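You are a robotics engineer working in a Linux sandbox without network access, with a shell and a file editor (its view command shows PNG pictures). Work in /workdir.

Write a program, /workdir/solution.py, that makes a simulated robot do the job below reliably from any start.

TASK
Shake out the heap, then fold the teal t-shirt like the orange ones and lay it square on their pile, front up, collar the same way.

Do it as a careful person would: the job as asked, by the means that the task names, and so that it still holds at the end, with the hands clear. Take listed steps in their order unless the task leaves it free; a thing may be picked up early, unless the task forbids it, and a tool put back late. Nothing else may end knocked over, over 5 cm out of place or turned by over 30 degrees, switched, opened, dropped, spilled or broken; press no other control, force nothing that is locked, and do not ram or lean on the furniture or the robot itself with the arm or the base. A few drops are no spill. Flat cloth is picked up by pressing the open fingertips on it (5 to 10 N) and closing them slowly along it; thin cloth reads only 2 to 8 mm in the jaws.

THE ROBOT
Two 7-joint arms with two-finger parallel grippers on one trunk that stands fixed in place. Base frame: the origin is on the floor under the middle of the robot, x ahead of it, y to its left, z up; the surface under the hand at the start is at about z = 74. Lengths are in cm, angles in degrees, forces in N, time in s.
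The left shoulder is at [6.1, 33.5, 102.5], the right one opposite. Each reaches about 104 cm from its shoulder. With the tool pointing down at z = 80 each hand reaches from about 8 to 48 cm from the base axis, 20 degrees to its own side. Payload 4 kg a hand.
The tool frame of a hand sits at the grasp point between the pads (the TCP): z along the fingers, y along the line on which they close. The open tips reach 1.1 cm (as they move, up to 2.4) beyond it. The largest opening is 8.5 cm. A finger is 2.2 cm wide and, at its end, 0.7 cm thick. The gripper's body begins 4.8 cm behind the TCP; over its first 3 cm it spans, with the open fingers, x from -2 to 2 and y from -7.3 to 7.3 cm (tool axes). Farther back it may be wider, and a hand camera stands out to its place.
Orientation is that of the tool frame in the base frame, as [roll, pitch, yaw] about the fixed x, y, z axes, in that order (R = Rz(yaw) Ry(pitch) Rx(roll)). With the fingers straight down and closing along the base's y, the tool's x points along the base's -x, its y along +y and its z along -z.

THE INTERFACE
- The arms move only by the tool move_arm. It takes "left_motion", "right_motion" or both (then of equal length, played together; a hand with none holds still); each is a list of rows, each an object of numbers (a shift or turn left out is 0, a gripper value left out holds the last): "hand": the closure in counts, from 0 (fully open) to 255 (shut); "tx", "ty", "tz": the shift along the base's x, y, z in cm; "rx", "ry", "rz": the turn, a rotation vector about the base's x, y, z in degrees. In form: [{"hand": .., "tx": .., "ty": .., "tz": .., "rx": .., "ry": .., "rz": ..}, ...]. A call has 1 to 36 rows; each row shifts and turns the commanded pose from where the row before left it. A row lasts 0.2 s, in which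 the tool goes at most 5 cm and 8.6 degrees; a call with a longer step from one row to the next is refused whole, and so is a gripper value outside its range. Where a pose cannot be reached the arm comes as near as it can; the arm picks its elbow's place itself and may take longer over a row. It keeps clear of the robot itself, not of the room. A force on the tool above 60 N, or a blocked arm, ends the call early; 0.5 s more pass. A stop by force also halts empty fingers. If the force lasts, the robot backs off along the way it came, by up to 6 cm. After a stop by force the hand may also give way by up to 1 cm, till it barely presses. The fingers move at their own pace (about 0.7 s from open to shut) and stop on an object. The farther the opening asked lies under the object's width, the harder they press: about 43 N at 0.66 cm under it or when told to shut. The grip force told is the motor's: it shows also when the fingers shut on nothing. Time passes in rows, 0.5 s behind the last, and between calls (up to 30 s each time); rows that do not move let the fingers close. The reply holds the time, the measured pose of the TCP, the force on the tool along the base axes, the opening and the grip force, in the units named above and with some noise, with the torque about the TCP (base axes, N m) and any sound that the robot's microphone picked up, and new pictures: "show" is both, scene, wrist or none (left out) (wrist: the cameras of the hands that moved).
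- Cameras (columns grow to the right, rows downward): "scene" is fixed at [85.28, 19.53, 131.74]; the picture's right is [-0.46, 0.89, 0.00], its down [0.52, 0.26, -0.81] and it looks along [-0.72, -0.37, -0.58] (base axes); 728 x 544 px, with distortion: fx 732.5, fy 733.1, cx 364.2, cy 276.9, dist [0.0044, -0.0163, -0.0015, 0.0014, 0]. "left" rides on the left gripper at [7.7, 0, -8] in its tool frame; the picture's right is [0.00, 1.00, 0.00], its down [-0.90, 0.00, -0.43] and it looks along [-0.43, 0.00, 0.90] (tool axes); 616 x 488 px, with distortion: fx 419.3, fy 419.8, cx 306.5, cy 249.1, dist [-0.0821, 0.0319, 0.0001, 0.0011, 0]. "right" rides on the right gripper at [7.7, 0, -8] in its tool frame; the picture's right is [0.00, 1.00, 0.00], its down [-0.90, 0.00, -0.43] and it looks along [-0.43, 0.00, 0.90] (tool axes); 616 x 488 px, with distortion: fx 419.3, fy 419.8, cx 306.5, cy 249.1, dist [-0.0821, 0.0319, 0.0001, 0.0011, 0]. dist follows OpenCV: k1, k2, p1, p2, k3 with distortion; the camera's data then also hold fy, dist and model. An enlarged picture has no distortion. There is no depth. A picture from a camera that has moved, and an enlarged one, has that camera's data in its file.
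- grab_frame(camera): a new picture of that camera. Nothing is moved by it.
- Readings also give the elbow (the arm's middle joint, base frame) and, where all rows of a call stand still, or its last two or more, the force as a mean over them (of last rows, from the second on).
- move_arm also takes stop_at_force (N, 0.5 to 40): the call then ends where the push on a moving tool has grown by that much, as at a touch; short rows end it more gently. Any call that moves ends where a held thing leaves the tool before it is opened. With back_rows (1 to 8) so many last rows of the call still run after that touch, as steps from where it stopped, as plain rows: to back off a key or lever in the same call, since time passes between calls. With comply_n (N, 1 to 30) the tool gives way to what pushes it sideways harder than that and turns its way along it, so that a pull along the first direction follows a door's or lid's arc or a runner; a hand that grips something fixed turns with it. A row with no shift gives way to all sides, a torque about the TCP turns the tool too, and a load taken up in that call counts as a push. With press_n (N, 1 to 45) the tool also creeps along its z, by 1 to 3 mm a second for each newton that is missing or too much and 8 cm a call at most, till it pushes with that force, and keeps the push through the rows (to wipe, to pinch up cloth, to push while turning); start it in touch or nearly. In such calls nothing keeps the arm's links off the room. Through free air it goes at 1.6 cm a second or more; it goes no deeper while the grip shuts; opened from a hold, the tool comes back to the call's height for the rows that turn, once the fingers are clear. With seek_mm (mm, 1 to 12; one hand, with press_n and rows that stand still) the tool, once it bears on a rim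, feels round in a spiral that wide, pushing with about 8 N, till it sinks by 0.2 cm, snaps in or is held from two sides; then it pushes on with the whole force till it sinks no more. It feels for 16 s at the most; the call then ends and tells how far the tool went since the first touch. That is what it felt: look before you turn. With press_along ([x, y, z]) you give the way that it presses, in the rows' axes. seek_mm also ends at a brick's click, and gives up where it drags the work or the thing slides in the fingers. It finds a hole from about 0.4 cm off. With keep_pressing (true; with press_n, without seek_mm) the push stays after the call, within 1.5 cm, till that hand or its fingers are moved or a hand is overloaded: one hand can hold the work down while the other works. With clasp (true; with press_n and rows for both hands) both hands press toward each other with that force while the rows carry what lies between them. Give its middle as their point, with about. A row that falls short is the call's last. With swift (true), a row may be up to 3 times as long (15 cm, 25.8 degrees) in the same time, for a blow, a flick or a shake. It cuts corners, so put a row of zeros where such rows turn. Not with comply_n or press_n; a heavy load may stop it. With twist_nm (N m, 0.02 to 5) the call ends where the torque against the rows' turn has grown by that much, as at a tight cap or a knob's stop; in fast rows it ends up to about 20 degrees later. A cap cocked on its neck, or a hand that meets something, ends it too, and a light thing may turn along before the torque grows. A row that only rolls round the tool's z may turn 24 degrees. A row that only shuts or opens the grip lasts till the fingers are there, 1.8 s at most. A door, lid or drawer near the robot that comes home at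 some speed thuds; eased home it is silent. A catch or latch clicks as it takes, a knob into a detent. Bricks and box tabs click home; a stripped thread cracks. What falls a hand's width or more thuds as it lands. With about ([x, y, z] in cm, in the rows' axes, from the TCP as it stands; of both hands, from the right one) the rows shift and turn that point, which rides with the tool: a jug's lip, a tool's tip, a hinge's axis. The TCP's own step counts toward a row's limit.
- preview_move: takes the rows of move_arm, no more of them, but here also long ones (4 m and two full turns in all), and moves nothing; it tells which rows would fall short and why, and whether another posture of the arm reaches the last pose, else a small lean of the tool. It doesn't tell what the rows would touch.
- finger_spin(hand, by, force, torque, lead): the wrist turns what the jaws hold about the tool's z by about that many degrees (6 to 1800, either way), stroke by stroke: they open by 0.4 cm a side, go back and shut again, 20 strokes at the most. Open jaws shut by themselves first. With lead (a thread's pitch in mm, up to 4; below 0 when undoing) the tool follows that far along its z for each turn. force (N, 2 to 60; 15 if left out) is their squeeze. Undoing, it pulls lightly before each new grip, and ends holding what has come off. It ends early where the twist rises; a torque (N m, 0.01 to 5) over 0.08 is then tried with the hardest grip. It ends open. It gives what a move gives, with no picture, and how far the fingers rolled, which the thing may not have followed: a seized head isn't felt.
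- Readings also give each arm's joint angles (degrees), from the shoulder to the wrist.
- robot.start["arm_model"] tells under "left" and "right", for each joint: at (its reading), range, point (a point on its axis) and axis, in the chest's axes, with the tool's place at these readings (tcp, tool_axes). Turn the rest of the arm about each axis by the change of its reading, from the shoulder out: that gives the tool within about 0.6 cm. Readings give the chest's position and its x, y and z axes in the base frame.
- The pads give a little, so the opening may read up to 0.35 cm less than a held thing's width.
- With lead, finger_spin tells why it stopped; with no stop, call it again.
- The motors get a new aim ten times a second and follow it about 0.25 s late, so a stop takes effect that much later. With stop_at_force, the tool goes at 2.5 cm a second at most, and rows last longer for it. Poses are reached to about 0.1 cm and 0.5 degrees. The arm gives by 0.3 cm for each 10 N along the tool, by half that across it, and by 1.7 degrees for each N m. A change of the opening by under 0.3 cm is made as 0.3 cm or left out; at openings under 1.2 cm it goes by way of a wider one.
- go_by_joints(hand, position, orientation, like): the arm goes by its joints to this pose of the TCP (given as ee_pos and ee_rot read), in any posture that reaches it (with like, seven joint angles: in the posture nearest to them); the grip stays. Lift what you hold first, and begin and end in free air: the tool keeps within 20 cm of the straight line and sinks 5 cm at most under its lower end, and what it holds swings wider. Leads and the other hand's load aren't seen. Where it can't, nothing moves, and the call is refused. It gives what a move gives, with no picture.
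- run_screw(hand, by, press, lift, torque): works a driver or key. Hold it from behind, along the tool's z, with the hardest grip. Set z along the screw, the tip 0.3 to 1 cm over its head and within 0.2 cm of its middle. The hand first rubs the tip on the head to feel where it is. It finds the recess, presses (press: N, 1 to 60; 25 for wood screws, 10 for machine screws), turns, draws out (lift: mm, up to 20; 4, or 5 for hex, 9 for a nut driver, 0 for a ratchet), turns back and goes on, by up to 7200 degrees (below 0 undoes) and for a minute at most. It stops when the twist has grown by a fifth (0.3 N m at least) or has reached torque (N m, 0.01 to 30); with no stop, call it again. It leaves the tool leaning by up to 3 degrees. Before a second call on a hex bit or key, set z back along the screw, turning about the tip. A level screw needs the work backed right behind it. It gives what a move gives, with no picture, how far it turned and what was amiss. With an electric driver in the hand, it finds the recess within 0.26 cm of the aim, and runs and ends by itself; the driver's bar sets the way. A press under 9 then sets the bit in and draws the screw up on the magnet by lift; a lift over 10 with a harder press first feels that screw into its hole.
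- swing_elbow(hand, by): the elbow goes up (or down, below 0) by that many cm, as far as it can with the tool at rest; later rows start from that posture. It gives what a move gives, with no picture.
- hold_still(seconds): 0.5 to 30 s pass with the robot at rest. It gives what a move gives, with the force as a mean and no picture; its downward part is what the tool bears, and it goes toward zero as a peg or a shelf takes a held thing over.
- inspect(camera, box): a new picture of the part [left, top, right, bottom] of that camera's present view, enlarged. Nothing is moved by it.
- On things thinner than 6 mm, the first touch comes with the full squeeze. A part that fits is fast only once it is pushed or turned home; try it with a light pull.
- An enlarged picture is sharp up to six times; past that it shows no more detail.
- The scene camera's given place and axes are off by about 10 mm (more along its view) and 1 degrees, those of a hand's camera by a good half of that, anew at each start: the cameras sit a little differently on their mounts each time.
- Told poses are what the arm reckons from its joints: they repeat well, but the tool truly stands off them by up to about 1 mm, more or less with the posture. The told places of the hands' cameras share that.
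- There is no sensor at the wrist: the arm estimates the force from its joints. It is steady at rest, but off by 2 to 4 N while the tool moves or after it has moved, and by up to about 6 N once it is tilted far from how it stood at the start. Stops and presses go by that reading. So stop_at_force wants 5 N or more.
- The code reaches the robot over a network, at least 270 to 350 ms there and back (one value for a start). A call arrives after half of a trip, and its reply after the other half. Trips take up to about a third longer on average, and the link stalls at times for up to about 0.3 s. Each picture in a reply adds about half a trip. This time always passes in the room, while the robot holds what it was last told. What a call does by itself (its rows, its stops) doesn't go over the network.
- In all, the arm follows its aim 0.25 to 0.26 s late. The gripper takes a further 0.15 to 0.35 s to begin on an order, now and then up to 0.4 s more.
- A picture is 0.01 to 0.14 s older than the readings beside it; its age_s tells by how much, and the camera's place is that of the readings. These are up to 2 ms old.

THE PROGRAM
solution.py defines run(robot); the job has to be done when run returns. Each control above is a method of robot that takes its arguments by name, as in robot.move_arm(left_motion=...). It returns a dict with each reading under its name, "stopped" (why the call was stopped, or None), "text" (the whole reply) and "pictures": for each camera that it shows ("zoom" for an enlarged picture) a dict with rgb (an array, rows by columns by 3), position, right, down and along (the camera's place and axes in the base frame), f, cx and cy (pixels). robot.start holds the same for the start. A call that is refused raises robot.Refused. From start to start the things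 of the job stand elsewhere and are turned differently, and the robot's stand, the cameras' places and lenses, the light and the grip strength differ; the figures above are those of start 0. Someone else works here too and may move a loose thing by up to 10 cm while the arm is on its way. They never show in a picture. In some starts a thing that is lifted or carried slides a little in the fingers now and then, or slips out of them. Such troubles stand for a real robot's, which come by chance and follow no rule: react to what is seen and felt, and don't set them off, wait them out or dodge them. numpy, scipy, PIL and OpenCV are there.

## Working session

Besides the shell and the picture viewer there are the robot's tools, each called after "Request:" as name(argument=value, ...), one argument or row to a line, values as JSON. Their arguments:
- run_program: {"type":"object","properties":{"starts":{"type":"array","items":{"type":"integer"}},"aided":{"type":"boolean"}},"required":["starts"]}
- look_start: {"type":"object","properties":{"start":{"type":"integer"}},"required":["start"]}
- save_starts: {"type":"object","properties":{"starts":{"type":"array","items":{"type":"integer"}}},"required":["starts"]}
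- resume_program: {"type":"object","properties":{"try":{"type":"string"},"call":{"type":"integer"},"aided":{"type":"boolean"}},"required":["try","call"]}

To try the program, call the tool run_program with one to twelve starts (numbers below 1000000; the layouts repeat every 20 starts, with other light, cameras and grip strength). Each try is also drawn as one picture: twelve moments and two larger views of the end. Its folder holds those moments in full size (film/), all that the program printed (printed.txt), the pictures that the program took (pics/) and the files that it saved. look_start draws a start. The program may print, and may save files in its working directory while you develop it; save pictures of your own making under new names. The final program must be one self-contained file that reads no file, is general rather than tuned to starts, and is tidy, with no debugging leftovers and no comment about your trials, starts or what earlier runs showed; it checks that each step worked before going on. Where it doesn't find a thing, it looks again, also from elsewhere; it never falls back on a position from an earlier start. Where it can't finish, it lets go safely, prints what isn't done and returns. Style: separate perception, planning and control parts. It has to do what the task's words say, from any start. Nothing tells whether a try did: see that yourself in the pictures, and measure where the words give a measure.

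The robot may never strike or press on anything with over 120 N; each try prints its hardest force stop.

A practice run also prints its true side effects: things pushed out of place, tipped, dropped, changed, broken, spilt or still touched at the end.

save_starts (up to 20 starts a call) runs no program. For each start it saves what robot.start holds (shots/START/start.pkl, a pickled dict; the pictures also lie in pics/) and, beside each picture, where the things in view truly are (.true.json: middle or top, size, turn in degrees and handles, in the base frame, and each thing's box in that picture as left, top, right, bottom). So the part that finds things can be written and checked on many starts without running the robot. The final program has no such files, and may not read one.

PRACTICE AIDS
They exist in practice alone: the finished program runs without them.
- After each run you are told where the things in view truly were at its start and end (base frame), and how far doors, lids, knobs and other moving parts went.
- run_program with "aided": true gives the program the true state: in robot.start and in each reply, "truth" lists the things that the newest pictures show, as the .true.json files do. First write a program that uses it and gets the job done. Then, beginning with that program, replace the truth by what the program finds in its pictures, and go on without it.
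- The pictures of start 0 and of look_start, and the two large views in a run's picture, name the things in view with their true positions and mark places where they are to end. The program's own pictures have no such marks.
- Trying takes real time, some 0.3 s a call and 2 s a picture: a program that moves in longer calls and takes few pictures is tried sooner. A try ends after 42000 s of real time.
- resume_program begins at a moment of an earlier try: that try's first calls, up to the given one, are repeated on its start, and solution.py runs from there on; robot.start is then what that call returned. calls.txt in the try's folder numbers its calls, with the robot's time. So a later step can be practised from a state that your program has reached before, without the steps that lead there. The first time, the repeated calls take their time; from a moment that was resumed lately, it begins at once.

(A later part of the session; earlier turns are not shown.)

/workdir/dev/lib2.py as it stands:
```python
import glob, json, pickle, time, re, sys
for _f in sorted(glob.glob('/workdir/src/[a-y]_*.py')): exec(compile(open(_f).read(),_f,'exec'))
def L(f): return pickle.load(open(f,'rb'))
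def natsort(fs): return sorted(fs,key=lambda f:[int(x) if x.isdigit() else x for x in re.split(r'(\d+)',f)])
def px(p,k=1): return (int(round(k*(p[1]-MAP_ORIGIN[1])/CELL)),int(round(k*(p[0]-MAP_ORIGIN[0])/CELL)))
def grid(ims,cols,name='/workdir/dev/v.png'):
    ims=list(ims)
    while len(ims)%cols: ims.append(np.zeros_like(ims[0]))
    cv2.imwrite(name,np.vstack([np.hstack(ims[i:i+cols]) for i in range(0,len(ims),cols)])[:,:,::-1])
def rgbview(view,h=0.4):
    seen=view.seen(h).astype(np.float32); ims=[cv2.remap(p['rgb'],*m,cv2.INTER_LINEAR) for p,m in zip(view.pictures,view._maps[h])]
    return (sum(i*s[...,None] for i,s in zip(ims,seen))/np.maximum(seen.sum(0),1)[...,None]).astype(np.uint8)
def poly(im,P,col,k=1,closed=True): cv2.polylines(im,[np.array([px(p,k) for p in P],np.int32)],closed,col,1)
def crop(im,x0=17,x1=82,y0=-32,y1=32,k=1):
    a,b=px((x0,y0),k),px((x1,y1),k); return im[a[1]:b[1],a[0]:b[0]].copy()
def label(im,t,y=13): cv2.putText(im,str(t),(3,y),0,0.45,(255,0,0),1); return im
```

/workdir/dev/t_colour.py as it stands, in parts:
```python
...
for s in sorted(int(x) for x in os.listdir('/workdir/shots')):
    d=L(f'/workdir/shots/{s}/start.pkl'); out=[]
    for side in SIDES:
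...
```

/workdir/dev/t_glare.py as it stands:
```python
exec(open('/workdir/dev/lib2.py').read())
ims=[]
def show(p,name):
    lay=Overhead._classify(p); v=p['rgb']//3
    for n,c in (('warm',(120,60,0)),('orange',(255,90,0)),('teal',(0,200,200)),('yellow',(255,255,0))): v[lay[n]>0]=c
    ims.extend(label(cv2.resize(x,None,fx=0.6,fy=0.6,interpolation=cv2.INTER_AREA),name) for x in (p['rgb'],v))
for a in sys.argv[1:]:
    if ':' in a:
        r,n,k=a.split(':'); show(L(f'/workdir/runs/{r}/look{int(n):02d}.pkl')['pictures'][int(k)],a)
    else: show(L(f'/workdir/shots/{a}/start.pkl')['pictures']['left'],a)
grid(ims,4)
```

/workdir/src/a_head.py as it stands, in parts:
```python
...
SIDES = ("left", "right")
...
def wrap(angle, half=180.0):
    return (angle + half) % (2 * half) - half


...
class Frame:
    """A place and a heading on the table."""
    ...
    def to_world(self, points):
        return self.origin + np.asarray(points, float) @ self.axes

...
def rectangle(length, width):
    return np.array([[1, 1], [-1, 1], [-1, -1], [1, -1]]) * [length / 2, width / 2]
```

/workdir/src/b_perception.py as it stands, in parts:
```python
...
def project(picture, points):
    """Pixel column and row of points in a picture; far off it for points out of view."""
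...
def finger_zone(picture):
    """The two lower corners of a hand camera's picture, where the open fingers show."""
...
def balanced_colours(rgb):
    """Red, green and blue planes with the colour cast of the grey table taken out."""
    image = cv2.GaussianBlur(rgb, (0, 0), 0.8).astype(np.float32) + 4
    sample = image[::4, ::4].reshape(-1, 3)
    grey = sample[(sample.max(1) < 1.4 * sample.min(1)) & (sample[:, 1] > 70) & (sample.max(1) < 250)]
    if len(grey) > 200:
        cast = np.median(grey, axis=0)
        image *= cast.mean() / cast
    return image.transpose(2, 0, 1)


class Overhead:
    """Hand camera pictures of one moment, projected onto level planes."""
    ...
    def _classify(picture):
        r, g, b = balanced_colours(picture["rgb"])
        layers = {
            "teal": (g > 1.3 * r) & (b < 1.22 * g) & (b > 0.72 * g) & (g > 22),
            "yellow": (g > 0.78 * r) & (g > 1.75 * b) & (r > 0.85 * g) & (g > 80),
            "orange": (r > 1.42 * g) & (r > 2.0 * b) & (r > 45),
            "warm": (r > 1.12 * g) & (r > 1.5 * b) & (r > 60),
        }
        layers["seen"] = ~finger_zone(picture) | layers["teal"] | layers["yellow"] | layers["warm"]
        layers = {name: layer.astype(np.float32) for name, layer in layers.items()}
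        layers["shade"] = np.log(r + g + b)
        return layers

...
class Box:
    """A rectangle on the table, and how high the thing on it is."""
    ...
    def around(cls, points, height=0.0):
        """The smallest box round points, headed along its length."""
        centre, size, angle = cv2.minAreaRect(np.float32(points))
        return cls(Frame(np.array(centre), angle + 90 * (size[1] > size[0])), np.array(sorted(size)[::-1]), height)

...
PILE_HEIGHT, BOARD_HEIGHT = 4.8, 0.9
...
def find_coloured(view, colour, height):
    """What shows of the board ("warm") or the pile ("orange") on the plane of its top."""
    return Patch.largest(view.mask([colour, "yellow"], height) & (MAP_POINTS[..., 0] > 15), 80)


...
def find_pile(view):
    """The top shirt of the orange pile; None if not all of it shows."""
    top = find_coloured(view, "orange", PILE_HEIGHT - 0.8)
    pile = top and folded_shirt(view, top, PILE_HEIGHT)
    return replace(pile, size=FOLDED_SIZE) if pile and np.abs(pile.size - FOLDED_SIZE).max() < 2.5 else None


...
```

View /workdir/dev/v.png

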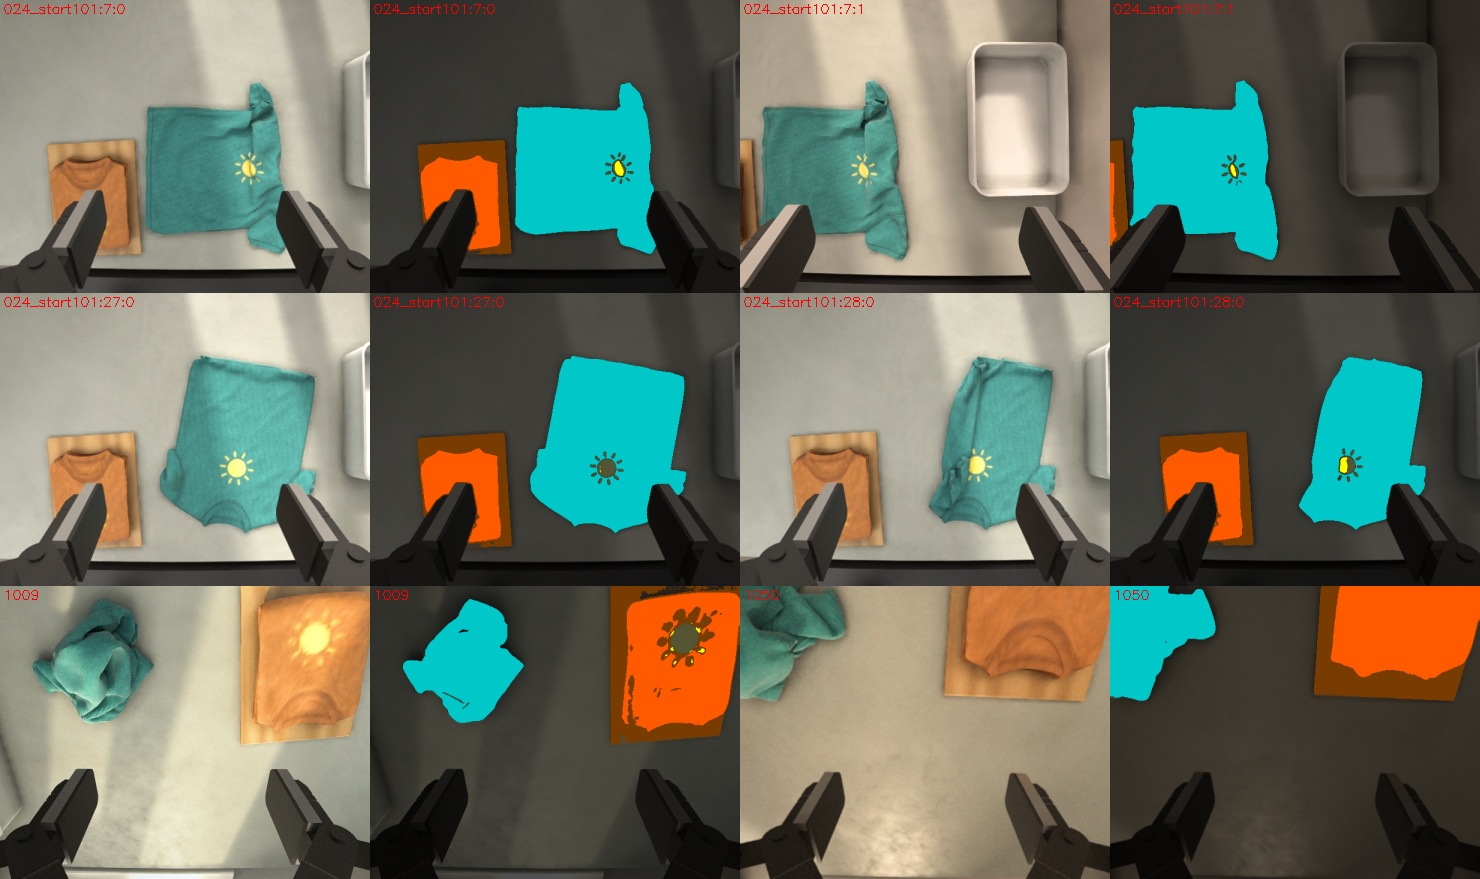

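```bash
cd /workdir && cat > dev/t_glare2.py <<'EOF'
exec(open('/workdir/dev/lib2.py').read())
import os
import matplotlib; matplotlib.use('Agg'); import matplotlib.pyplot as plt
EOF
python dev/t_glare2.py; cat > dev/t_glare2.py <<'EOF'
exec(open('/workdir/dev/lib2.py').read())
import os
def region(p,poly3):
    u,v=project(p,np.array(poly3,float)); m=np.zeros(p['rgb'].shape[:2],np.uint8)
    if (u==-99).any(): return m>0
    cv2.fillPoly(m,[np.round(np.column_stack([u,v])).astype(np.int32)],1); return (m>0)&~finger_zone(p)
W=np.full((700,1400,3),255,np.uint8)
rng=np.random.default_rng(0)
for s in sorted(int(x) for x in os.listdir('/workdir/shots')):
    d=L(f'/workdir/shots/{s}/start.pkl'); p=d['pictures']['left']
    T=json.load(open(f'/workdir/shots/{s}/pics/000_left.true.json')); T=T if isinstance(T,list) else T.get('things',T)
    o=[t for t in T if 'orange' in t['name']]
    if not o: continue
    lay=Overhead._classify(p); r,g,b=balanced_colours(p['rgb'])
    o=max(o,key=lambda t:t['centre'][2]); F=Frame(np.array(o['centre'][:2]),o['yaw']+90); z=lambda P,h=78.9:np.column_stack([F.to_world(P),np.full(len(P),h)])
    top=region(p,z(rectangle(7,13)+[4.5,0])); sun=region(p,z(rectangle(1.4,1.4)+[-4.6,0]))
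    allp=region(p,z(rectangle(26,22)))|region(p,z(rectangle(26,22),75))
    brd=(cv2.erode(lay['warm'],np.ones((7,7),np.uint8))>0)&~allp
    for m,c in ((top,(255,90,0)),(brd,(0,0,255)),(sun,(0,160,0))):
        idx=np.argwhere(m)
        if len(idx)<30: continue
        for i,j in idx[rng.integers(len(idx),size=60)]:
            y=int(700-p['rgb'][i,j,1]*2.7)
            cv2.circle(W,(int((r[i,j]/g[i,j]-0.8)*650),y),1,c,-1); cv2.circle(W,(700+int((g[i,j]/b[i,j]-1)*400),y),1,c,-1)
for t in np.arange(0.8,1.85,0.1): cv2.line(W,(int((t-0.8)*650),680),(int((t-0.8)*650),700),(0,0,0)); cv2.putText(W,f"{t:.1f}",(int((t-0.8)*650),675),0,0.4,(0,0,0))
for t in np.arange(1,2.7,0.2): cv2.line(W,(700+int((t-1)*400),680),(700+int((t-1)*400),700),(0,0,0)); cv2.putText(W,f"{t:.1f}",(700+int((t-1)*400),675),0,0.4,(0,0,0))
for v in range(50,256,50): cv2.putText(W,str(v),(0,int(700-v*2.7)),0,0.4,(0,0,0))
cv2.imwrite('/workdir/dev/v.png',W[:,:,::-1])
EOF
python dev/t_glare2.py
```

```text
Traceback (most recent call last):
  File "/workdir/dev/t_glare2.py", line 3, in <module>
    import matplotlib; matplotlib.use('Agg'); import matplotlib.pyplot as plt
    ^^^^^^^^^^^^^^^^^
ModuleNotFoundError: No module named 'matplotlib'
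```

View /workdir/dev/v.png

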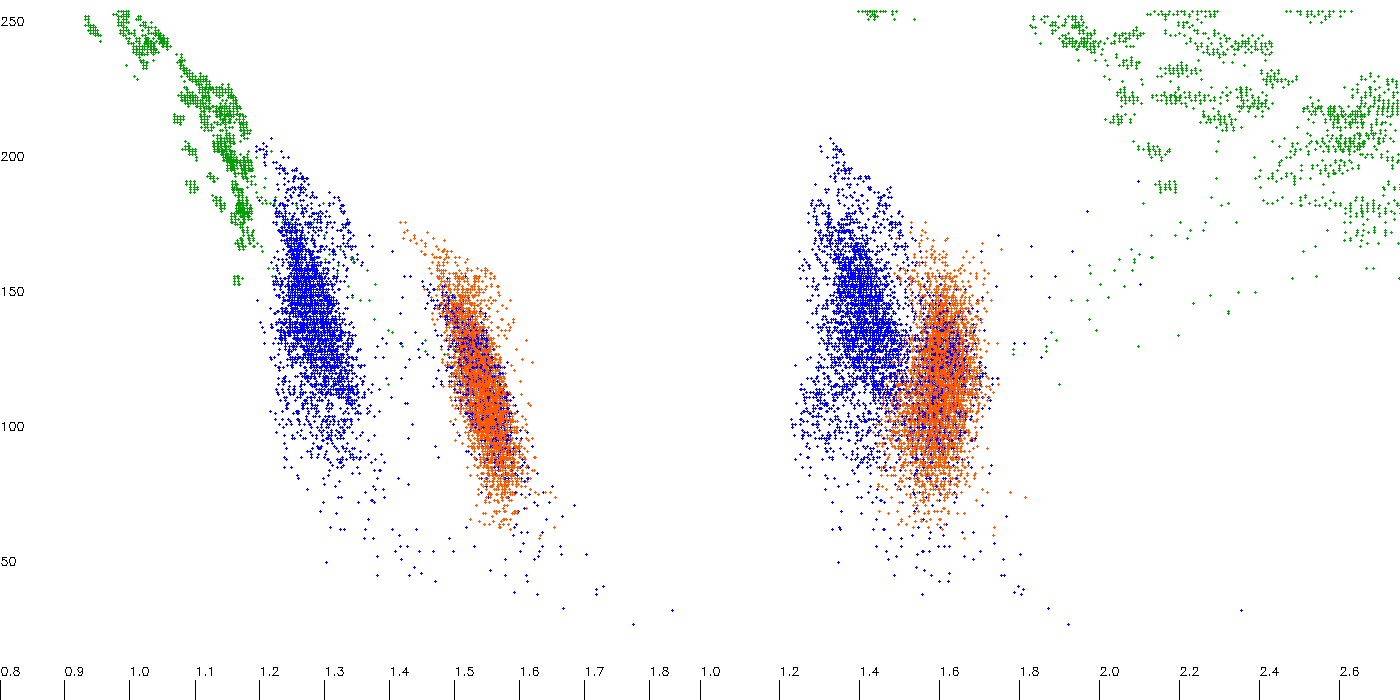

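```bash
cd /workdir && python - <<'EOF'
import re
f='src/b_perception.py'; s=open(f).read()
old=s[s.index('        r, g, b = balanced_colours(picture["rgb"])\n        layers = {'):s.index('            "warm": (r > 1.12')]
new='''        r, g, b = balanced_colours(picture["rgb"])
        glaring = (picture["rgb"][..., :2].min(axis=2) > 235) & (g > 1.27 * b)
        layers = {
            "teal": (g > 1.3 * r) & (b < 1.22 * g) & (b > 0.72 * g) & (g > 22),
            "yellow": (g > 0.78 * r) & (g > 1.75 * b) & (r > 0.85 * g) & (g > 80) | glaring,
            "orange": (r > (1.53 - g / 1000) * g) & (r > 1.95 * b) & (r > 45),
'''
s=s.replace(old,new).replace("sample.max(1) < 1.4 * sample.min(1)","sample.max(1) < 1.5 * sample.min(1)")
open(f,'w').write(s)
EOF
cat > dev/t_glare3.py <<'EOF'
exec(open('/workdir/dev/lib2.py').read())
import os
pics=[(f'{s}:{side}',L(f'/workdir/shots/{s}/start.pkl')['pictures'][side]) for s in natsort(os.listdir('/workdir/shots')) for side in SIDES]
for f in natsort(glob.glob('/workdir/runs/02[14]_*/look*.pkl'))[::3]:
    pics+=[(f[14:-4]+f':{k}',p) for k,p in enumerate(L(f)['pictures'])]
worst=[]
for name,p in pics:
    lay=Overhead._classify(p); r,g,b=balanced_colours(p['rgb'])
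    cl=cv2.dilate(np.uint8((lay['teal']>0)|(lay['orange']>0)),np.ones((31,31),np.uint8))>0
    bright=(p['rgb'][...,:2].min(axis=2)>235)&~cl
    n=((lay['yellow']>0)&~cl).sum()
    worst.append((n,name,bright.sum(),float(np.percentile((g/b)[bright],99)) if bright.sum()>100 else 0))
print(len(pics)); print(*sorted(worst,reverse=True)[:8],sep='\n'); print(*sorted(worst,key=lambda w:-w[3])[:8],sep='\n')
EOF
python dev/t_glare3.py; python dev/t_glare.py 024_start101:7:0 024_start101:7:1 024_start101:27:0 024_start101:28:0 1009 1050
```

```text
336
(np.int64(966), '1049:left', np.int64(0), 0)
(np.int64(898), '10:left', np.int64(0), 0)
(np.int64(873), '1012:left', np.int64(0), 0)
(np.int64(868), '1035:left', np.int64(867), 2.0066041946411133)
(np.int64(861), '1042:left', np.int64(0), 0)
(np.int64(845), '12:left', np.int64(0), 0)
(np.int64(811), '1059:left', np.int64(0), 0)
(np.int64(768), '4:left', np.int64(5133), 2.3076717853546143)
(np.int64(116), '1018:left', np.int64(125), 2.5952091217041016)
(np.int64(222), '1016:left', np.int64(298), 2.4033870697021484)
(np.int64(768), '4:left', np.int64(5133), 2.3076717853546143)
(np.int64(147), '1056:left', np.int64(660), 2.1156184673309326)
(np.int64(299), '9:left', np.int64(103), 2.0987555980682373)
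(np.int64(868), '1035:left', np.int64(867), 2.0066041946411133)
(np.int64(35), '1022:left', np.int64(194), 2.0053203105926514)
(np.int64(296), '1043:left', np.int64(13029), 1.952974796295166)
```

View /workdir/dev/v.png

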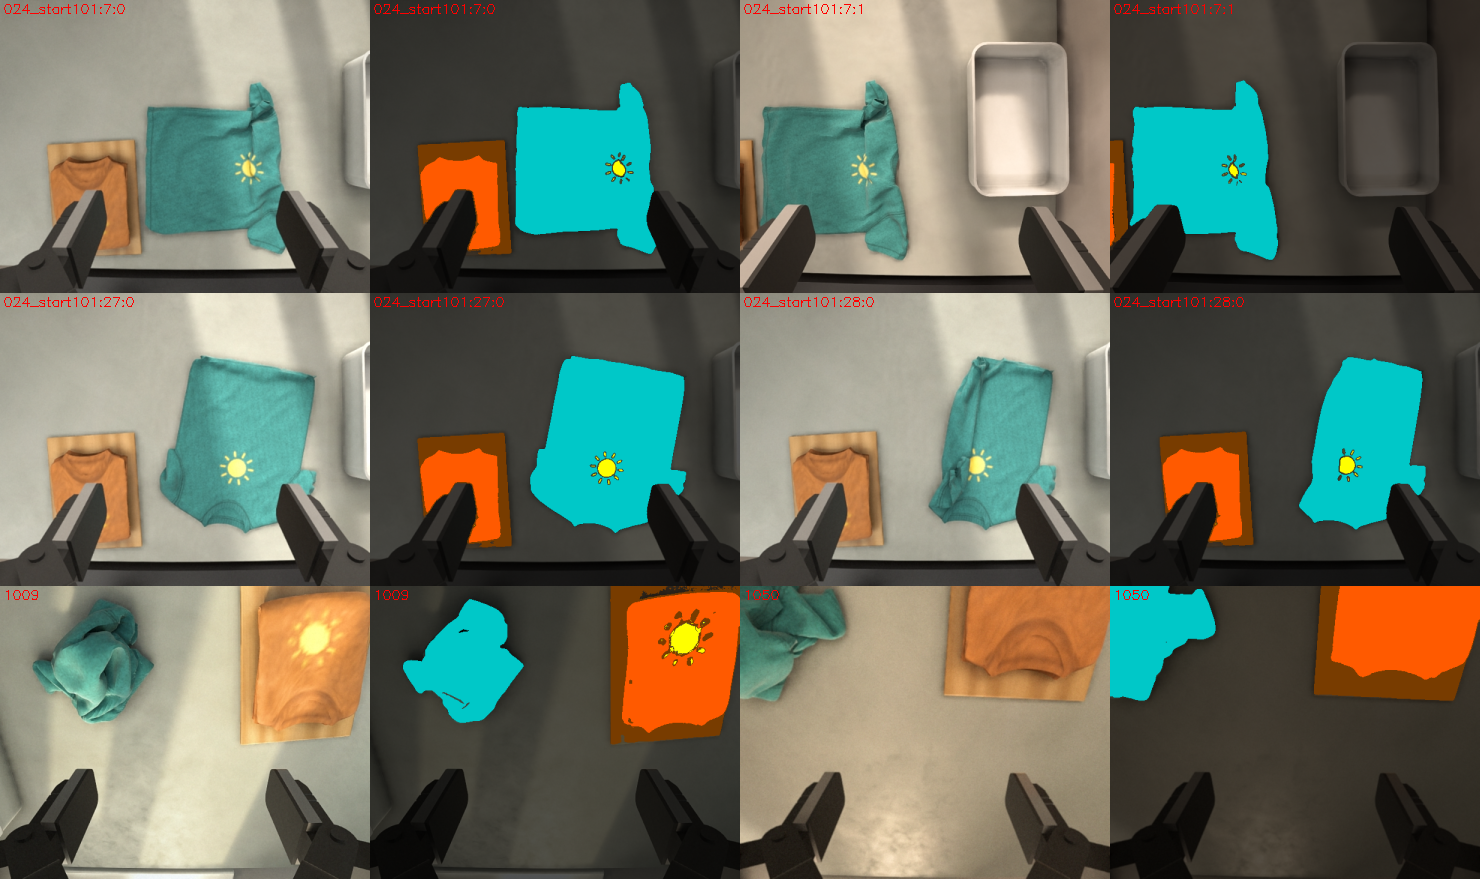

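```bash
cd /workdir && cat > dev/t_pile2.py <<'EOF'
exec(open('/workdir/dev/lib2.py').read())
for f in natsort(glob.glob('/workdir/runs/0[12][1-9]_*/look*.pkl')):
    try: d=L(f)
    except Exception: continue
    if not isinstance(d,dict) or len(d['pictures'])!=1 or not d.get('truth'): continue
    v=Overhead(d['pictures']); o=[t for t in d['truth'] if 'orange' in t['name']]
    if not o or (d['plan'] and d['plan'][0].startswith('carry')): continue
    o=max(o,key=lambda t:t['centre'][2]); top=find_coloured(v,'orange',PILE_HEIGHT-0.8); p=find_pile(v)
    print(f[14:], None if p is None else (np.round(p.frame.origin-o['centre'][:2],2), round(wrap(p.frame.angle-o['yaw']-90),1)), top and Box.around(top.outline).size.round(1))
EOF
python dev/t_pile2.py
```

```text
012_start4/look02.pkl (array([0.17, 0.15]), 0.3) [22.1 18.1]
014_start0/look02.pkl (array([0.05, 0.2 ]), 0.1) [22.2 18.2]
014_start2/look02.pkl (array([0.02, 0.16]), 0.7) [22.3 18.2]
014_start7/look02.pkl (array([0.09, 0.27]), 0.8) [22.6 18.1]
014_start7/look15.pkl (array([0.13, 0.24]), 1.2) [22.5 18.1]
014_start9/look02.pkl (array([0.02, 0.21]), -0.7) [22.  18.1]
014_start9/look14.pkl (array([0.1 , 0.31]), -1.4) [22.1 18.2]
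014_start13/look02.pkl (array([-0.11,  0.23]), -0.1) [22.1 18.2]
014_start16/look02.pkl (array([0.02, 0.1 ]), -1.5) [22.1 18.3]
015_start1/look02.pkl (array([0.09, 0.19]), -0.3) [22.3 18. ]
015_start2/look02.pkl (array([0.03, 0.22]), 0.6) [22.2 18.2]
015_start3/look02.pkl (array([0.14, 0.48]), -1.2) [22.2 18.1]
015_start3/look14.pkl (array([0.06, 0.39]), -0.2) [22.2 18.1]
015_start4/look02.pkl (array([0.18, 0.13]), 0.3) [22.3 18.1]
015_start4/look13.pkl (array([0.11, 0.22]), -0.3) [22.1 18.2]
015_start5/look02.pkl (array([0.02, 0.29]), 0.4) [22.3 18.1]
015_start5/look15.pkl (array([0.06, 0.24]), 0.3) [22.2 18.1]
015_start13/look02.pkl (array([-0.05,  0.11]), 1.0) [22.2 18.1]
015_start13/look15.pkl (array([-0.09,  0.19]), 0.6) [22.3 18.1]
021_start106/look02.pkl (array([0.25, 0.12]), -0.9) [22.4 18.1]
021_start106/look12.pkl (array([0.28, 0.08]), -0.2) [22.5 18.1]
021_start108/look02.pkl (array([0. , 0.3]), 0.0) [22.  18.2]
021_start108/look16.pkl (array([0. , 0.3]), 0.0) [22.  18.2]
021_start110/look02.pkl (array([0.3, 0.1]), 1.0) [22.2 18. ]
021_start110/look13.pkl (array([0.3, 0.1]), 1.0) [22.2 18. ]
021_start111/look02.pkl (array([0.05, 0.09]), 0.8) [22.4 18.1]
021_start111/look13.pkl (array([0.03, 0.05]), 0.9) [22.5 18.1]
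021_start112/look02.pkl (array([0.33, 0.07]), -1.2) [22.1 18.3]
021_start112/look10.pkl (array([ 0.45, -0.02]), 0.7) [22.3 18.3]
021_start114/look02.pkl (array([-0.13,  0.07]), -0.8) [22.2 18.2]
021_start114/look11.pkl (array([-0.09,  0.02]), -0.0) [22.3 18.1]
021_start114/look22.pkl (array([-0.1 , -0.01]), -0.0) [22.3 18.2]
022_start112/look04.pkl (array([0.43, 0.03]), -0.1) [22.2 18.2]
023_start112/look01.pkl None None
023_start112/look02.pkl None None
023_start112/look03.pkl None None
024_start100/look02.pkl (array([0.15, 0.01]), 0.8) [22.3 18.1]
024_start100/look13.pkl (array([0.14, 0.07]), 0.1) [22.2 18.2]
024_start101/look02.pkl (array([0.26, 0.07]), 0.3) [22.5 18.2]
024_start101/look37.pkl (array([0.12, 0.2 ]), -2.3) [22.3 18.3]
024_start109/look02.pkl (array([-0.08,  0.1 ]), -1.0) [22.2 18.2]
024_start109/look11.pkl (array([-0.07,  0.06]), -0.3) [22.3 18.1]
024_start115/look02.pkl (array([0.22, 0.13]), -1.1) [22.3 18.3]
024_start115/look21.pkl (array([0.23, 0.09]), -0.2) [22.3 18.1]
024_start116/look02.pkl (array([-0.06,  0.13]), -0.5) [22.2 18.2]
024_start116/look13.pkl (array([-0.18,  0.14]), -0.5) [22.1 18.2]
024_start117/look02.pkl (array([ 0.09, -0.12]), -0.2) [22.4 18.2]
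024_start117/look14.pkl (array([ 0.02, -0.15]), 0.6) [22.2 18.1]
024_start118/look02.pkl (array([0.12, 0.04]), -0.2) [22.3 18.2]
024_start119/look02.pkl (array([0.31, 0.22]), 1.2) [22.3 18.1]
024_start119/look13.pkl (array([0.29, 0.26]), 0.6) [22.3 18.2]
```

```bash
cd /workdir && grep -n "DO fold a flank" -A9 runs/024_start118/printed.txt | cut -c1-330 | head -60; cat dev/t_flank.py
```

```text
167:DO fold a flank {'left': ([41.7, 15.6, 76.2, -0.2, 20.0, -0.1], [41.6, 5.8, 78.8, -0.2, 20.0, -0.1]), 'right': ([69.1, 13.2, 76.2, -0.2, 20.0, -0.1], [69.0, 5.8, 78.8, -0.2, 20.0, -0.1])}
168-   t=492.9 real=5898 n=22 {} None | l [41.6, 15.6, 76.8] F[-0.7, 0.4, 1.3] w3.59 g0.1 q7=-77.8 el[21, 12, 136] | r [69.0, 13.2, 76.9] F[-1.0, -0.3, -1.0] w3.63 g0.1 q7=-47.8 el[36, -7, 115] |
169-   t=495.8 real=5933 n=3 {'press_n': 8.0} None | l [41.8, 15.5, 76.9] F[-0.2, -0.1, 9.0] w0.51 g28.0 q7=-77.6 el[22, 12, 136] | r [69.5, 13.4, 76.8] F[-2.6, 0.4, 7.0] w0.23 g28.0 q7=-47.6 el[36, -7, 115] |
170-   t=497.9 real=5984 n=6 {'show': 'scene'} None | l [41.5, 5.9, 78.4] F[-1.0, 1.2, 0.1] w0.51 g28.4 q7=-81.7 el[20, 12, 136] | r [68.9, 5.7, 78.0] F[-0.9, 0.7, 0.1] w0.23 g27.4 q7=-45.1 el[36, -11, 122] |
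171-   t=499.7 real=6020 n=1 {} None | l [41.5, 6.0, 78.4] F[-1.0, 1.1, 0.1] w3.0 g0.1 q7=-81.7 el[20, 12, 136] | r [68.9, 5.7, 78.0] F[-0.9, 0.6, -0.2] w3.04 g0.1 q7=-45.1 el[36, -11, 122] |
172-   t=501.8 real=6048 n=6 {} None | l [41.6, 2.8, 90.8] F[-0.5, 0.1, 0.3] w3.0 g0.2 q7=-70.4 el[17, 21, 141] | r [69.0, 3.7, 90.6] F[-0.5, 0.6, -3.2] w3.04 g0.1 q7=-40.5 el[34, -14, 128] |
173-STEP first_flank_folds True
174-   t=505.3 real=6052 n=12 {'show': 'wrist'} None | l [47.0, 15.0, 126.0] F[-0.9, 0.4, -1.1] w8.5 g0.0 q7=-30.4 el[9, 32, 144] | r [47.0, -14.9, 126.1] F[-1.0, 0.7, -2.3] w8.5 g0.1 q7=-31.4 el[9, -32, 144] |
175-LOOK 17 t 505.3 active 391 {'centre': [49.2, -2.2, 74.8], 'corners': [[31.0, 9.3, 74.6], [35.4, -17.2, 75.8], [71.8, -15.1, 74.6], [70.6, 5.1, 75.2]], 'top_z': 79.4, 'own_corners': [[70.1, 2.3, 77.4], [71.8, -15.1, 74.6], [43.8, -17.8, 75.0], [37.2, 7.0, 76.3]], 'lies_open': 0.69, 'neck': [30.2, -0.6, 74.2]}
176-   fit sc118 at [28.5  0.3] a0.9 body 0.96 extra 2 up False
--
236:DO fold a flank {'left': ([43.6, 19.3, 76.3, -4.4, 0.0, 0.0], [42.3, 3.1, 78.9, -4.4, 0.0, 0.0]), 'right': ([69.7, 11.9, 76.2, 175.6, 18.1, -0.5], [69.9, 3.6, 78.8, 175.6, 0.1, 13.5])}
237-   t=682.0 real=8268 n=33 {} None | l [43.4, 19.3, 77.0] F[-0.2, -0.8, 1.1] w3.67 g0.0 q7=-13.1 el[30, 24, 136] | r [69.6, 11.9, 76.9] F[-1.3, -0.5, 0.5] w3.55 g0.0 q7=123.6 el[40, -11, 114] |
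238-   t=688.3 real=8342 n=3 {'press_n': 8.0} None | l [43.5, 19.2, 76.6] F[-0.1, -0.8, 7.6] w0.55 g20.2 q7=-13.1 el[30, 24, 136] | r [70.2, 11.8, 76.8] F[0.0, -0.9, 7.5] w0.43 g7.3 q7=123.5 el[40, -10, 114] |
239-   t=691.4 real=8381 n=11 {'show': 'scene'} None | l [42.2, 3.2, 78.5] F[-0.1, 0.9, 0.8] w0.55 g20.0 q7=-31.9 el[27, 15, 134] | r [69.5, 3.6, 78.0] F[-0.6, 0.6, -0.2] w0.39 g7.0 q7=143.0 el[45, -22, 114] |
240-   t=693.0 real=8395 n=1 {} None | l [42.2, 3.3, 78.6] F[-0.2, 0.7, 0.8] w2.96 g0.1 q7=-31.8 el[27, 15, 134] | r [69.6, 3.6, 78.0] F[-0.7, 0.5, -0.6] w3.0 g0.1 q7=143.0 el[45, -22, 114] |
241-   t=695.8 real=8408 n=6 {} None | l [42.1, 0.2, 90.8] F[-0.1, 0.4, 2.0] w2.96 g0.0 q7=-35.3 el[22, 18, 138] | r [69.6, 1.6, 90.8] F[-0.5, 0.6, -0.3] w3.0 g0.1 q7=143.0 el[43, -23, 121] |
242-STEP first_flank_folds True
243-   t=702.4 real=8413 n=25 {'show': 'wrist'} None | l [47.1, 15.0, 126.2] F[-0.9, 1.2, -0.1] w8.5 g0.1 q7=-29.8 el[9, 31, 144] | r [47.0, -15.0, 126.0] F[-1.2, 0.3, -1.3] w8.5 g0.1 q7=-31.6 el[9, -32, 144] |
244-LOOK 23 t 702.4 active 554 {'centre': [49.7, -2.1, 74.6], 'corners': [[34.8, -15.8, 75.1], [71.6, -15.7, 74.7], [72.0, 6.0, 74.5], [31.9, 11.4, 74.5]], 'top_z': 77.0, 'own_corners': [[71.6, 3.2, 76.8], [70.9, -15.0, 74.2], [42.7, -18.9, 74.8], [40.8, 2.0, 75.6]], 'lies_open': 0.72, 'neck': [30.5, 1.6, 74.2]}
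245-   fit sc121 at [29.   1.9] a-2.9 body 1.00 extra 6 up False
--
247:DO fold a flank {'left': ([40.8, -16.2, 76.2, -2.9, 20.0, -1.0], [41.4, -3.4, 78.8, -2.9, 20.0, -1.0]), 'right': ([69.1, -14.0, 76.3, -2.9, 0.0, 0.0], [69.5, -6.3, 78.9, -2.9, 0.0, 0.0])}
248-   t=711.4 real=8425 n=22 {} None | l [40.8, -16.2, 76.9] F[-0.9, 2.1, 2.4] w3.67 g0.7 q7=-89.1 el[23, 5, 129] | r [69.1, -14.0, 77.0] F[-0.8, 0.5, -0.3] w3.55 g0.2 q7=-22.2 el[42, -24, 121] |
249-   t=717.6 real=8505 n=3 {'press_n': 8.0} None | l [41.0, -16.4, 76.9] F[-0.6, 1.5, 8.8] w0.43 g27.5 q7=-88.9 el[23, 5, 129] | r [69.3, -13.9, 76.6] F[0.4, 1.7, 7.8] w0.51 g4.3 q7=-21.9 el[43, -24, 121] |
250-   t=720.7 real=8546 n=7 {'show': 'scene'} None | l [41.3, -3.3, 78.3] F[-0.1, 1.1, 0.4] w0.39 g27.1 q7=-90.6 el[22, 11, 134] | r [69.3, -6.5, 78.3] F[-1.3, 0.2, -0.3] w0.47 g3.4 q7=-27.6 el[42, -19, 119] |
251-   t=723.2 real=8568 n=1 {} None | l [41.3, -3.3, 78.3] F[-0.1, 1.2, 0.4] w3.0 g0.1 q7=-90.6 el[22, 11, 134] | r [69.3, -6.4, 78.2] F[-0.2, 0.2, -0.1] w3.0 g0.0 q7=-27.6 el[43, -19, 118] |
252-   t=725.4 real=8582 n=6 {} None | l [41.6, -0.4, 90.8] F[-0.4, 1.2, -0.4] w3.04 g0.1 q7=-75.3 el[20, 21, 140] | r [69.4, -4.2, 91.0] F[-1.7, -0.7, 0.8] w3.0 g0.1 q7=-29.5 el[39, -19, 124] |
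253-STEP second_flank_folds True
254-   t=728.6 real=8585 n=11 {'show': 'wrist'} None | l [47.0, 15.0, 125.9] F[-1.1, 1.5, -0.1] w8.5 g0.1 q7=-31.6 el[9, 32, 144] | r [46.9, -15.0, 125.9] F[-0.7, 0.3, -0.1] w8.46 g0.1 q7=-31.6 el[9, -32, 144] |
255-LOOK 24 t 728.6 active 575 {'centre': [50.0, -0.6, 74.8], 'corners': [[30.8, -8.5, 74.3], [72.1, -9.7, 74.4], [72.8, 4.8, 74.4], [31.9, 10.3, 74.5]], 'top_z': 78.1, 'own_corners': [[72.1, 1.8, 76.5], [71.1, -5.6, 76.1], [43.4, -3.2, 77.1], [41.0, 1.3, 75.7]], 'lies_open': 0.51, 'neck': [30.6, 0.6, 74.3]}
256-   strip [29.5  1.1] -4.4 len 43.2 off -0.2 hem 0.2 [18.3 18.2 17.9 17.5 17.7 17.4 17.1 16.5 15.9 15.3 14. ]
--
334:DO fold a flank {'left': ([41.0, 16.7, 76.3, -5.6, 0.0, 0.0], [40.0, 6.1, 78.9, -5.6, 0.0, 0.0]), 'right': ([67.5, 11.8, 76.2, -5.6, 14.0, 0.0], [67.2, 3.4, 78.9, -5.6, 2.0, 0.0])}
335-   t=964.1 real=10285 n=22 {} None | l [41.0, 16.6, 77.1] F[-0.1, 0.5, 1.8] w3.59 g0.1 q7=-22.4 el[29, 24, 136] | r [67.5, 11.8, 76.9] F[-0.4, -0.7, -2.2] w3.67 g0.1 q7=-49.2 el[37, -8, 115] |
336-   t=966.6 real=10319 n=3 {'press_n': 8.0} None | l [41.1, 16.6, 76.7] F[-0.9, 0.2, 7.7] w0.43 g27.1 q7=-22.3 el[30, 24, 136] | r [68.1, 11.9, 76.7] F[-1.3, -1.5, 9.4] w0.23 g27.4 q7=-49.1 el[38, -8, 115] |
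337-   t=968.9 real=10355 n=7 {'show': 'scene'} None | l [40.0, 6.1, 78.7] F[-0.7, 1.0, 0.4] w0.43 g27.2 q7=-33.9 el[27, 18, 136] | r [66.9, 3.3, 78.0] F[-0.5, 1.3, -1.1] w0.23 g27.8 q7=-38.8 el[41, -14, 116] |
338-   t=970.5 real=10376 n=1 {} None | l [40.0, 6.2, 78.6] F[-0.7, 0.8, 0.6] w3.04 g0.1 q7=-33.8 el[27, 18, 136] | r [66.9, 3.4, 78.0] F[-0.6, 0.8, -1.1] w3.04 g0.1 q7=-38.8 el[41, -14, 116] |
339-   t=972.8 real=10391 n=6 {} None | l [39.6, 3.1, 90.9] F[0.6, 0.3, 0.5] w3.04 g0.1 q7=-37.0 el[21, 21, 140] | r [66.9, 1.3, 90.9] F[-1.4, -0.1, -0.4] w3.04 g0.2 q7=-36.1 el[39, -17, 123] |
340-STEP first_flank_folds True
341-   t=975.9 real=10394 n=11 {'show': 'wrist'} None | l [47.1, 15.0, 126.0] F[0.1, 0.2, -0.5] w8.5 g0.1 q7=-30.4 el[9, 31, 144] | r [47.0, -15.0, 125.9] F[-1.3, 0.7, -2.0] w8.5 g0.0 q7=-32.1 el[9, -32, 144] |
342-LOOK 32 t 975.9 active 774 {'centre': [47.4, -2.3, 74.7], 'corners': [[34.6, -21.8, 75.8], [69.4, -15.9, 75.0], [69.9, 6.1, 74.6], [29.4, 10.7, 74.6]], 'top_z': 78.2, 'own_corners': [[69.1, 3.5, 76.4], [69.4, -15.9, 75.0], [35.0, -22.1, 74.8], [37.1, 5.7, 75.8]], 'lies_open': 0.73, 'neck': [27.8, 1.1, 74.2]}
343-   fit sc134 at [26.5  2.5] a-3.7 body 0.99 extra 12 up False
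--
345:DO fold a flank {'left': ([37.8, -19.4, 76.2, -3.7, 20.0, -1.3], [39.1, 0.6, 78.8, -3.7, 20.0, -1.3]), 'right': ([66.4, -14.2, 76.3, -3.7, 0.0, 0.0], [66.9, -6.0, 78.9, -3.7, 0.0, 0.0])}
346-   t=985.8 real=10410 n=23 {} None | l [37.8, -19.4, 76.9] F[0.6, 1.0, 0.9] w3.63 g0.0 q7=-93.1 el[22, 4, 128] | r [66.4, -14.2, 77.1] F[0.0, 0.9, -1.1] w3.59 g0.0 q7=-24.0 el[41, -24, 124] |
347-   t=992.1 real=10480 n=3 {'press_n': 8.0} None | l [38.1, -19.5, 76.8] F[0.5, 1.8, 8.0] w0.43 g28.1 q7=-93.4 el[22, 3, 128] | r [66.6, -14.0, 76.6] F[0.9, 3.0, 7.8] w0.59 g3.8 q7=-23.8 el[41, -24, 124] |
348-   t=995.0 real=10516 n=10 {'show': 'scene'} None | l [39.0, 0.7, 78.2] F[-0.6, 1.0, 1.6] w0.43 g28.2 q7=-98.8 el[22, 13, 136] | r [66.7, -6.3, 78.2] F[-0.9, -1.7, -0.6] w0.55 g3.2 q7=-29.6 el[41, -19, 121] |
349-   t=997.0 real=10536 n=1 {} None | l [39.0, 0.7, 78.2] F[-0.7, 0.8, 1.1] w3.04 g0.1 q7=-98.6 el[22, 13, 136] | r [66.7, -6.3, 78.2] F[-0.9, -1.7, -0.7] w3.04 g0.1 q7=-29.6 el[41, -19, 121] |
350-   t=999.1 real=10551 n=6 {} None | l [39.4, 3.6, 90.7] F[-1.1, 1.2, 0.1] w3.04 g0.1 q7=-76.4 el[18, 24, 142] | r [67.1, -4.0, 90.8] F[-0.2, 0.8, -1.7] w3.04 g0.0 q7=-30.4 el[39, -19, 124] |
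351-STEP second_flank_folds True
352-   t=1002.3 real=10556 n=11 {'show': 'wrist'} None | l [47.0, 14.9, 126.0] F[-1.0, 1.3, 0.4] w8.5 g0.0 q7=-32.1 el[9, 32, 144] | r [47.0, -15.1, 126.1] F[-0.4, 1.6, -2.1] w8.46 g0.1 q7=-31.4 el[9, -32, 144] |
353-LOOK 33 t 1002.3 active 795 {'centre': [48.0, 0.1, 74.9], 'corners': [[28.6, -7.4, 74.6], [69.5, -9.7, 74.8], [70.6, 4.8, 74.5], [29.9, 10.0, 74.6]], 'top_z': 78.6, 'own_corners': [[69.6, 1.7, 76.4], [69.4, -6.5, 77.0], [36.7, 1.4, 77.1], [37.3, 6.3, 75.1]], 'lies_open': 0.49, 'neck': [28.4, 0.4, 74.2]}
354-   strip [27.5  1.3] -3.7 len 43.1 off -0.4 hem -0.7 [17.1 17.  16.8 16.7 16.8 16.9 16.4 16.1 15.6 14.9 14. ]
import re,glob,sys
for f in sorted(glob.glob('/workdir/runs/02[14]_start*/printed.txt')):
    L=open(f).read().split('\n'); n=0
    for i,l in enumerate(L):
        if l.startswith('DO fold a flank'):
            plan=eval(l[len('DO fold a flank '):]); side=list(plan)[1]; s=side[0]
            rows=[x for x in L[i+1:i+8] if x.startswith('   t=')][:5]
            P=[re.search(r'\| '+s+r' (\[[^\]]+\]) F(\[[^\]]+\]) w([\d.-]+)',x) for x in rows]
            res=[x.strip() for x in L[i+1:i+14] if x.strip().startswith(('edges','strip'))][:1]
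            prev=[x.strip() for x in L[max(0,i-12):i] if x.strip().startswith('edges')][-1]
            nums=lambda t:[float(v) for v in re.findall(r'-?[\d.]+',t[t.index('[',10 if t.startswith('strip') else 0):].split(']')[0])]
            if not res: continue
            r=res[0]
            if r.startswith('edges'): out=nums(r); k='1st'
            else: w=[float(v) for v in re.findall(r'-?[\d.]+',r.split('[')[-1])]; out=[a-b for a,b in zip(w,nums(prev))]; k='2nd'
            print(f.split('/')[-2][-3:],k,side[0],'pinch',plan[side][0],'endlean',plan[side][1][4:],'z',eval(P[1][1])[2],'w',P[1][3],'end err',[round(a-b,1) for a,b in zip(eval(P[2][1]),plan[side][1])],'->',[round(v,1) for v in out[-3:]])
```

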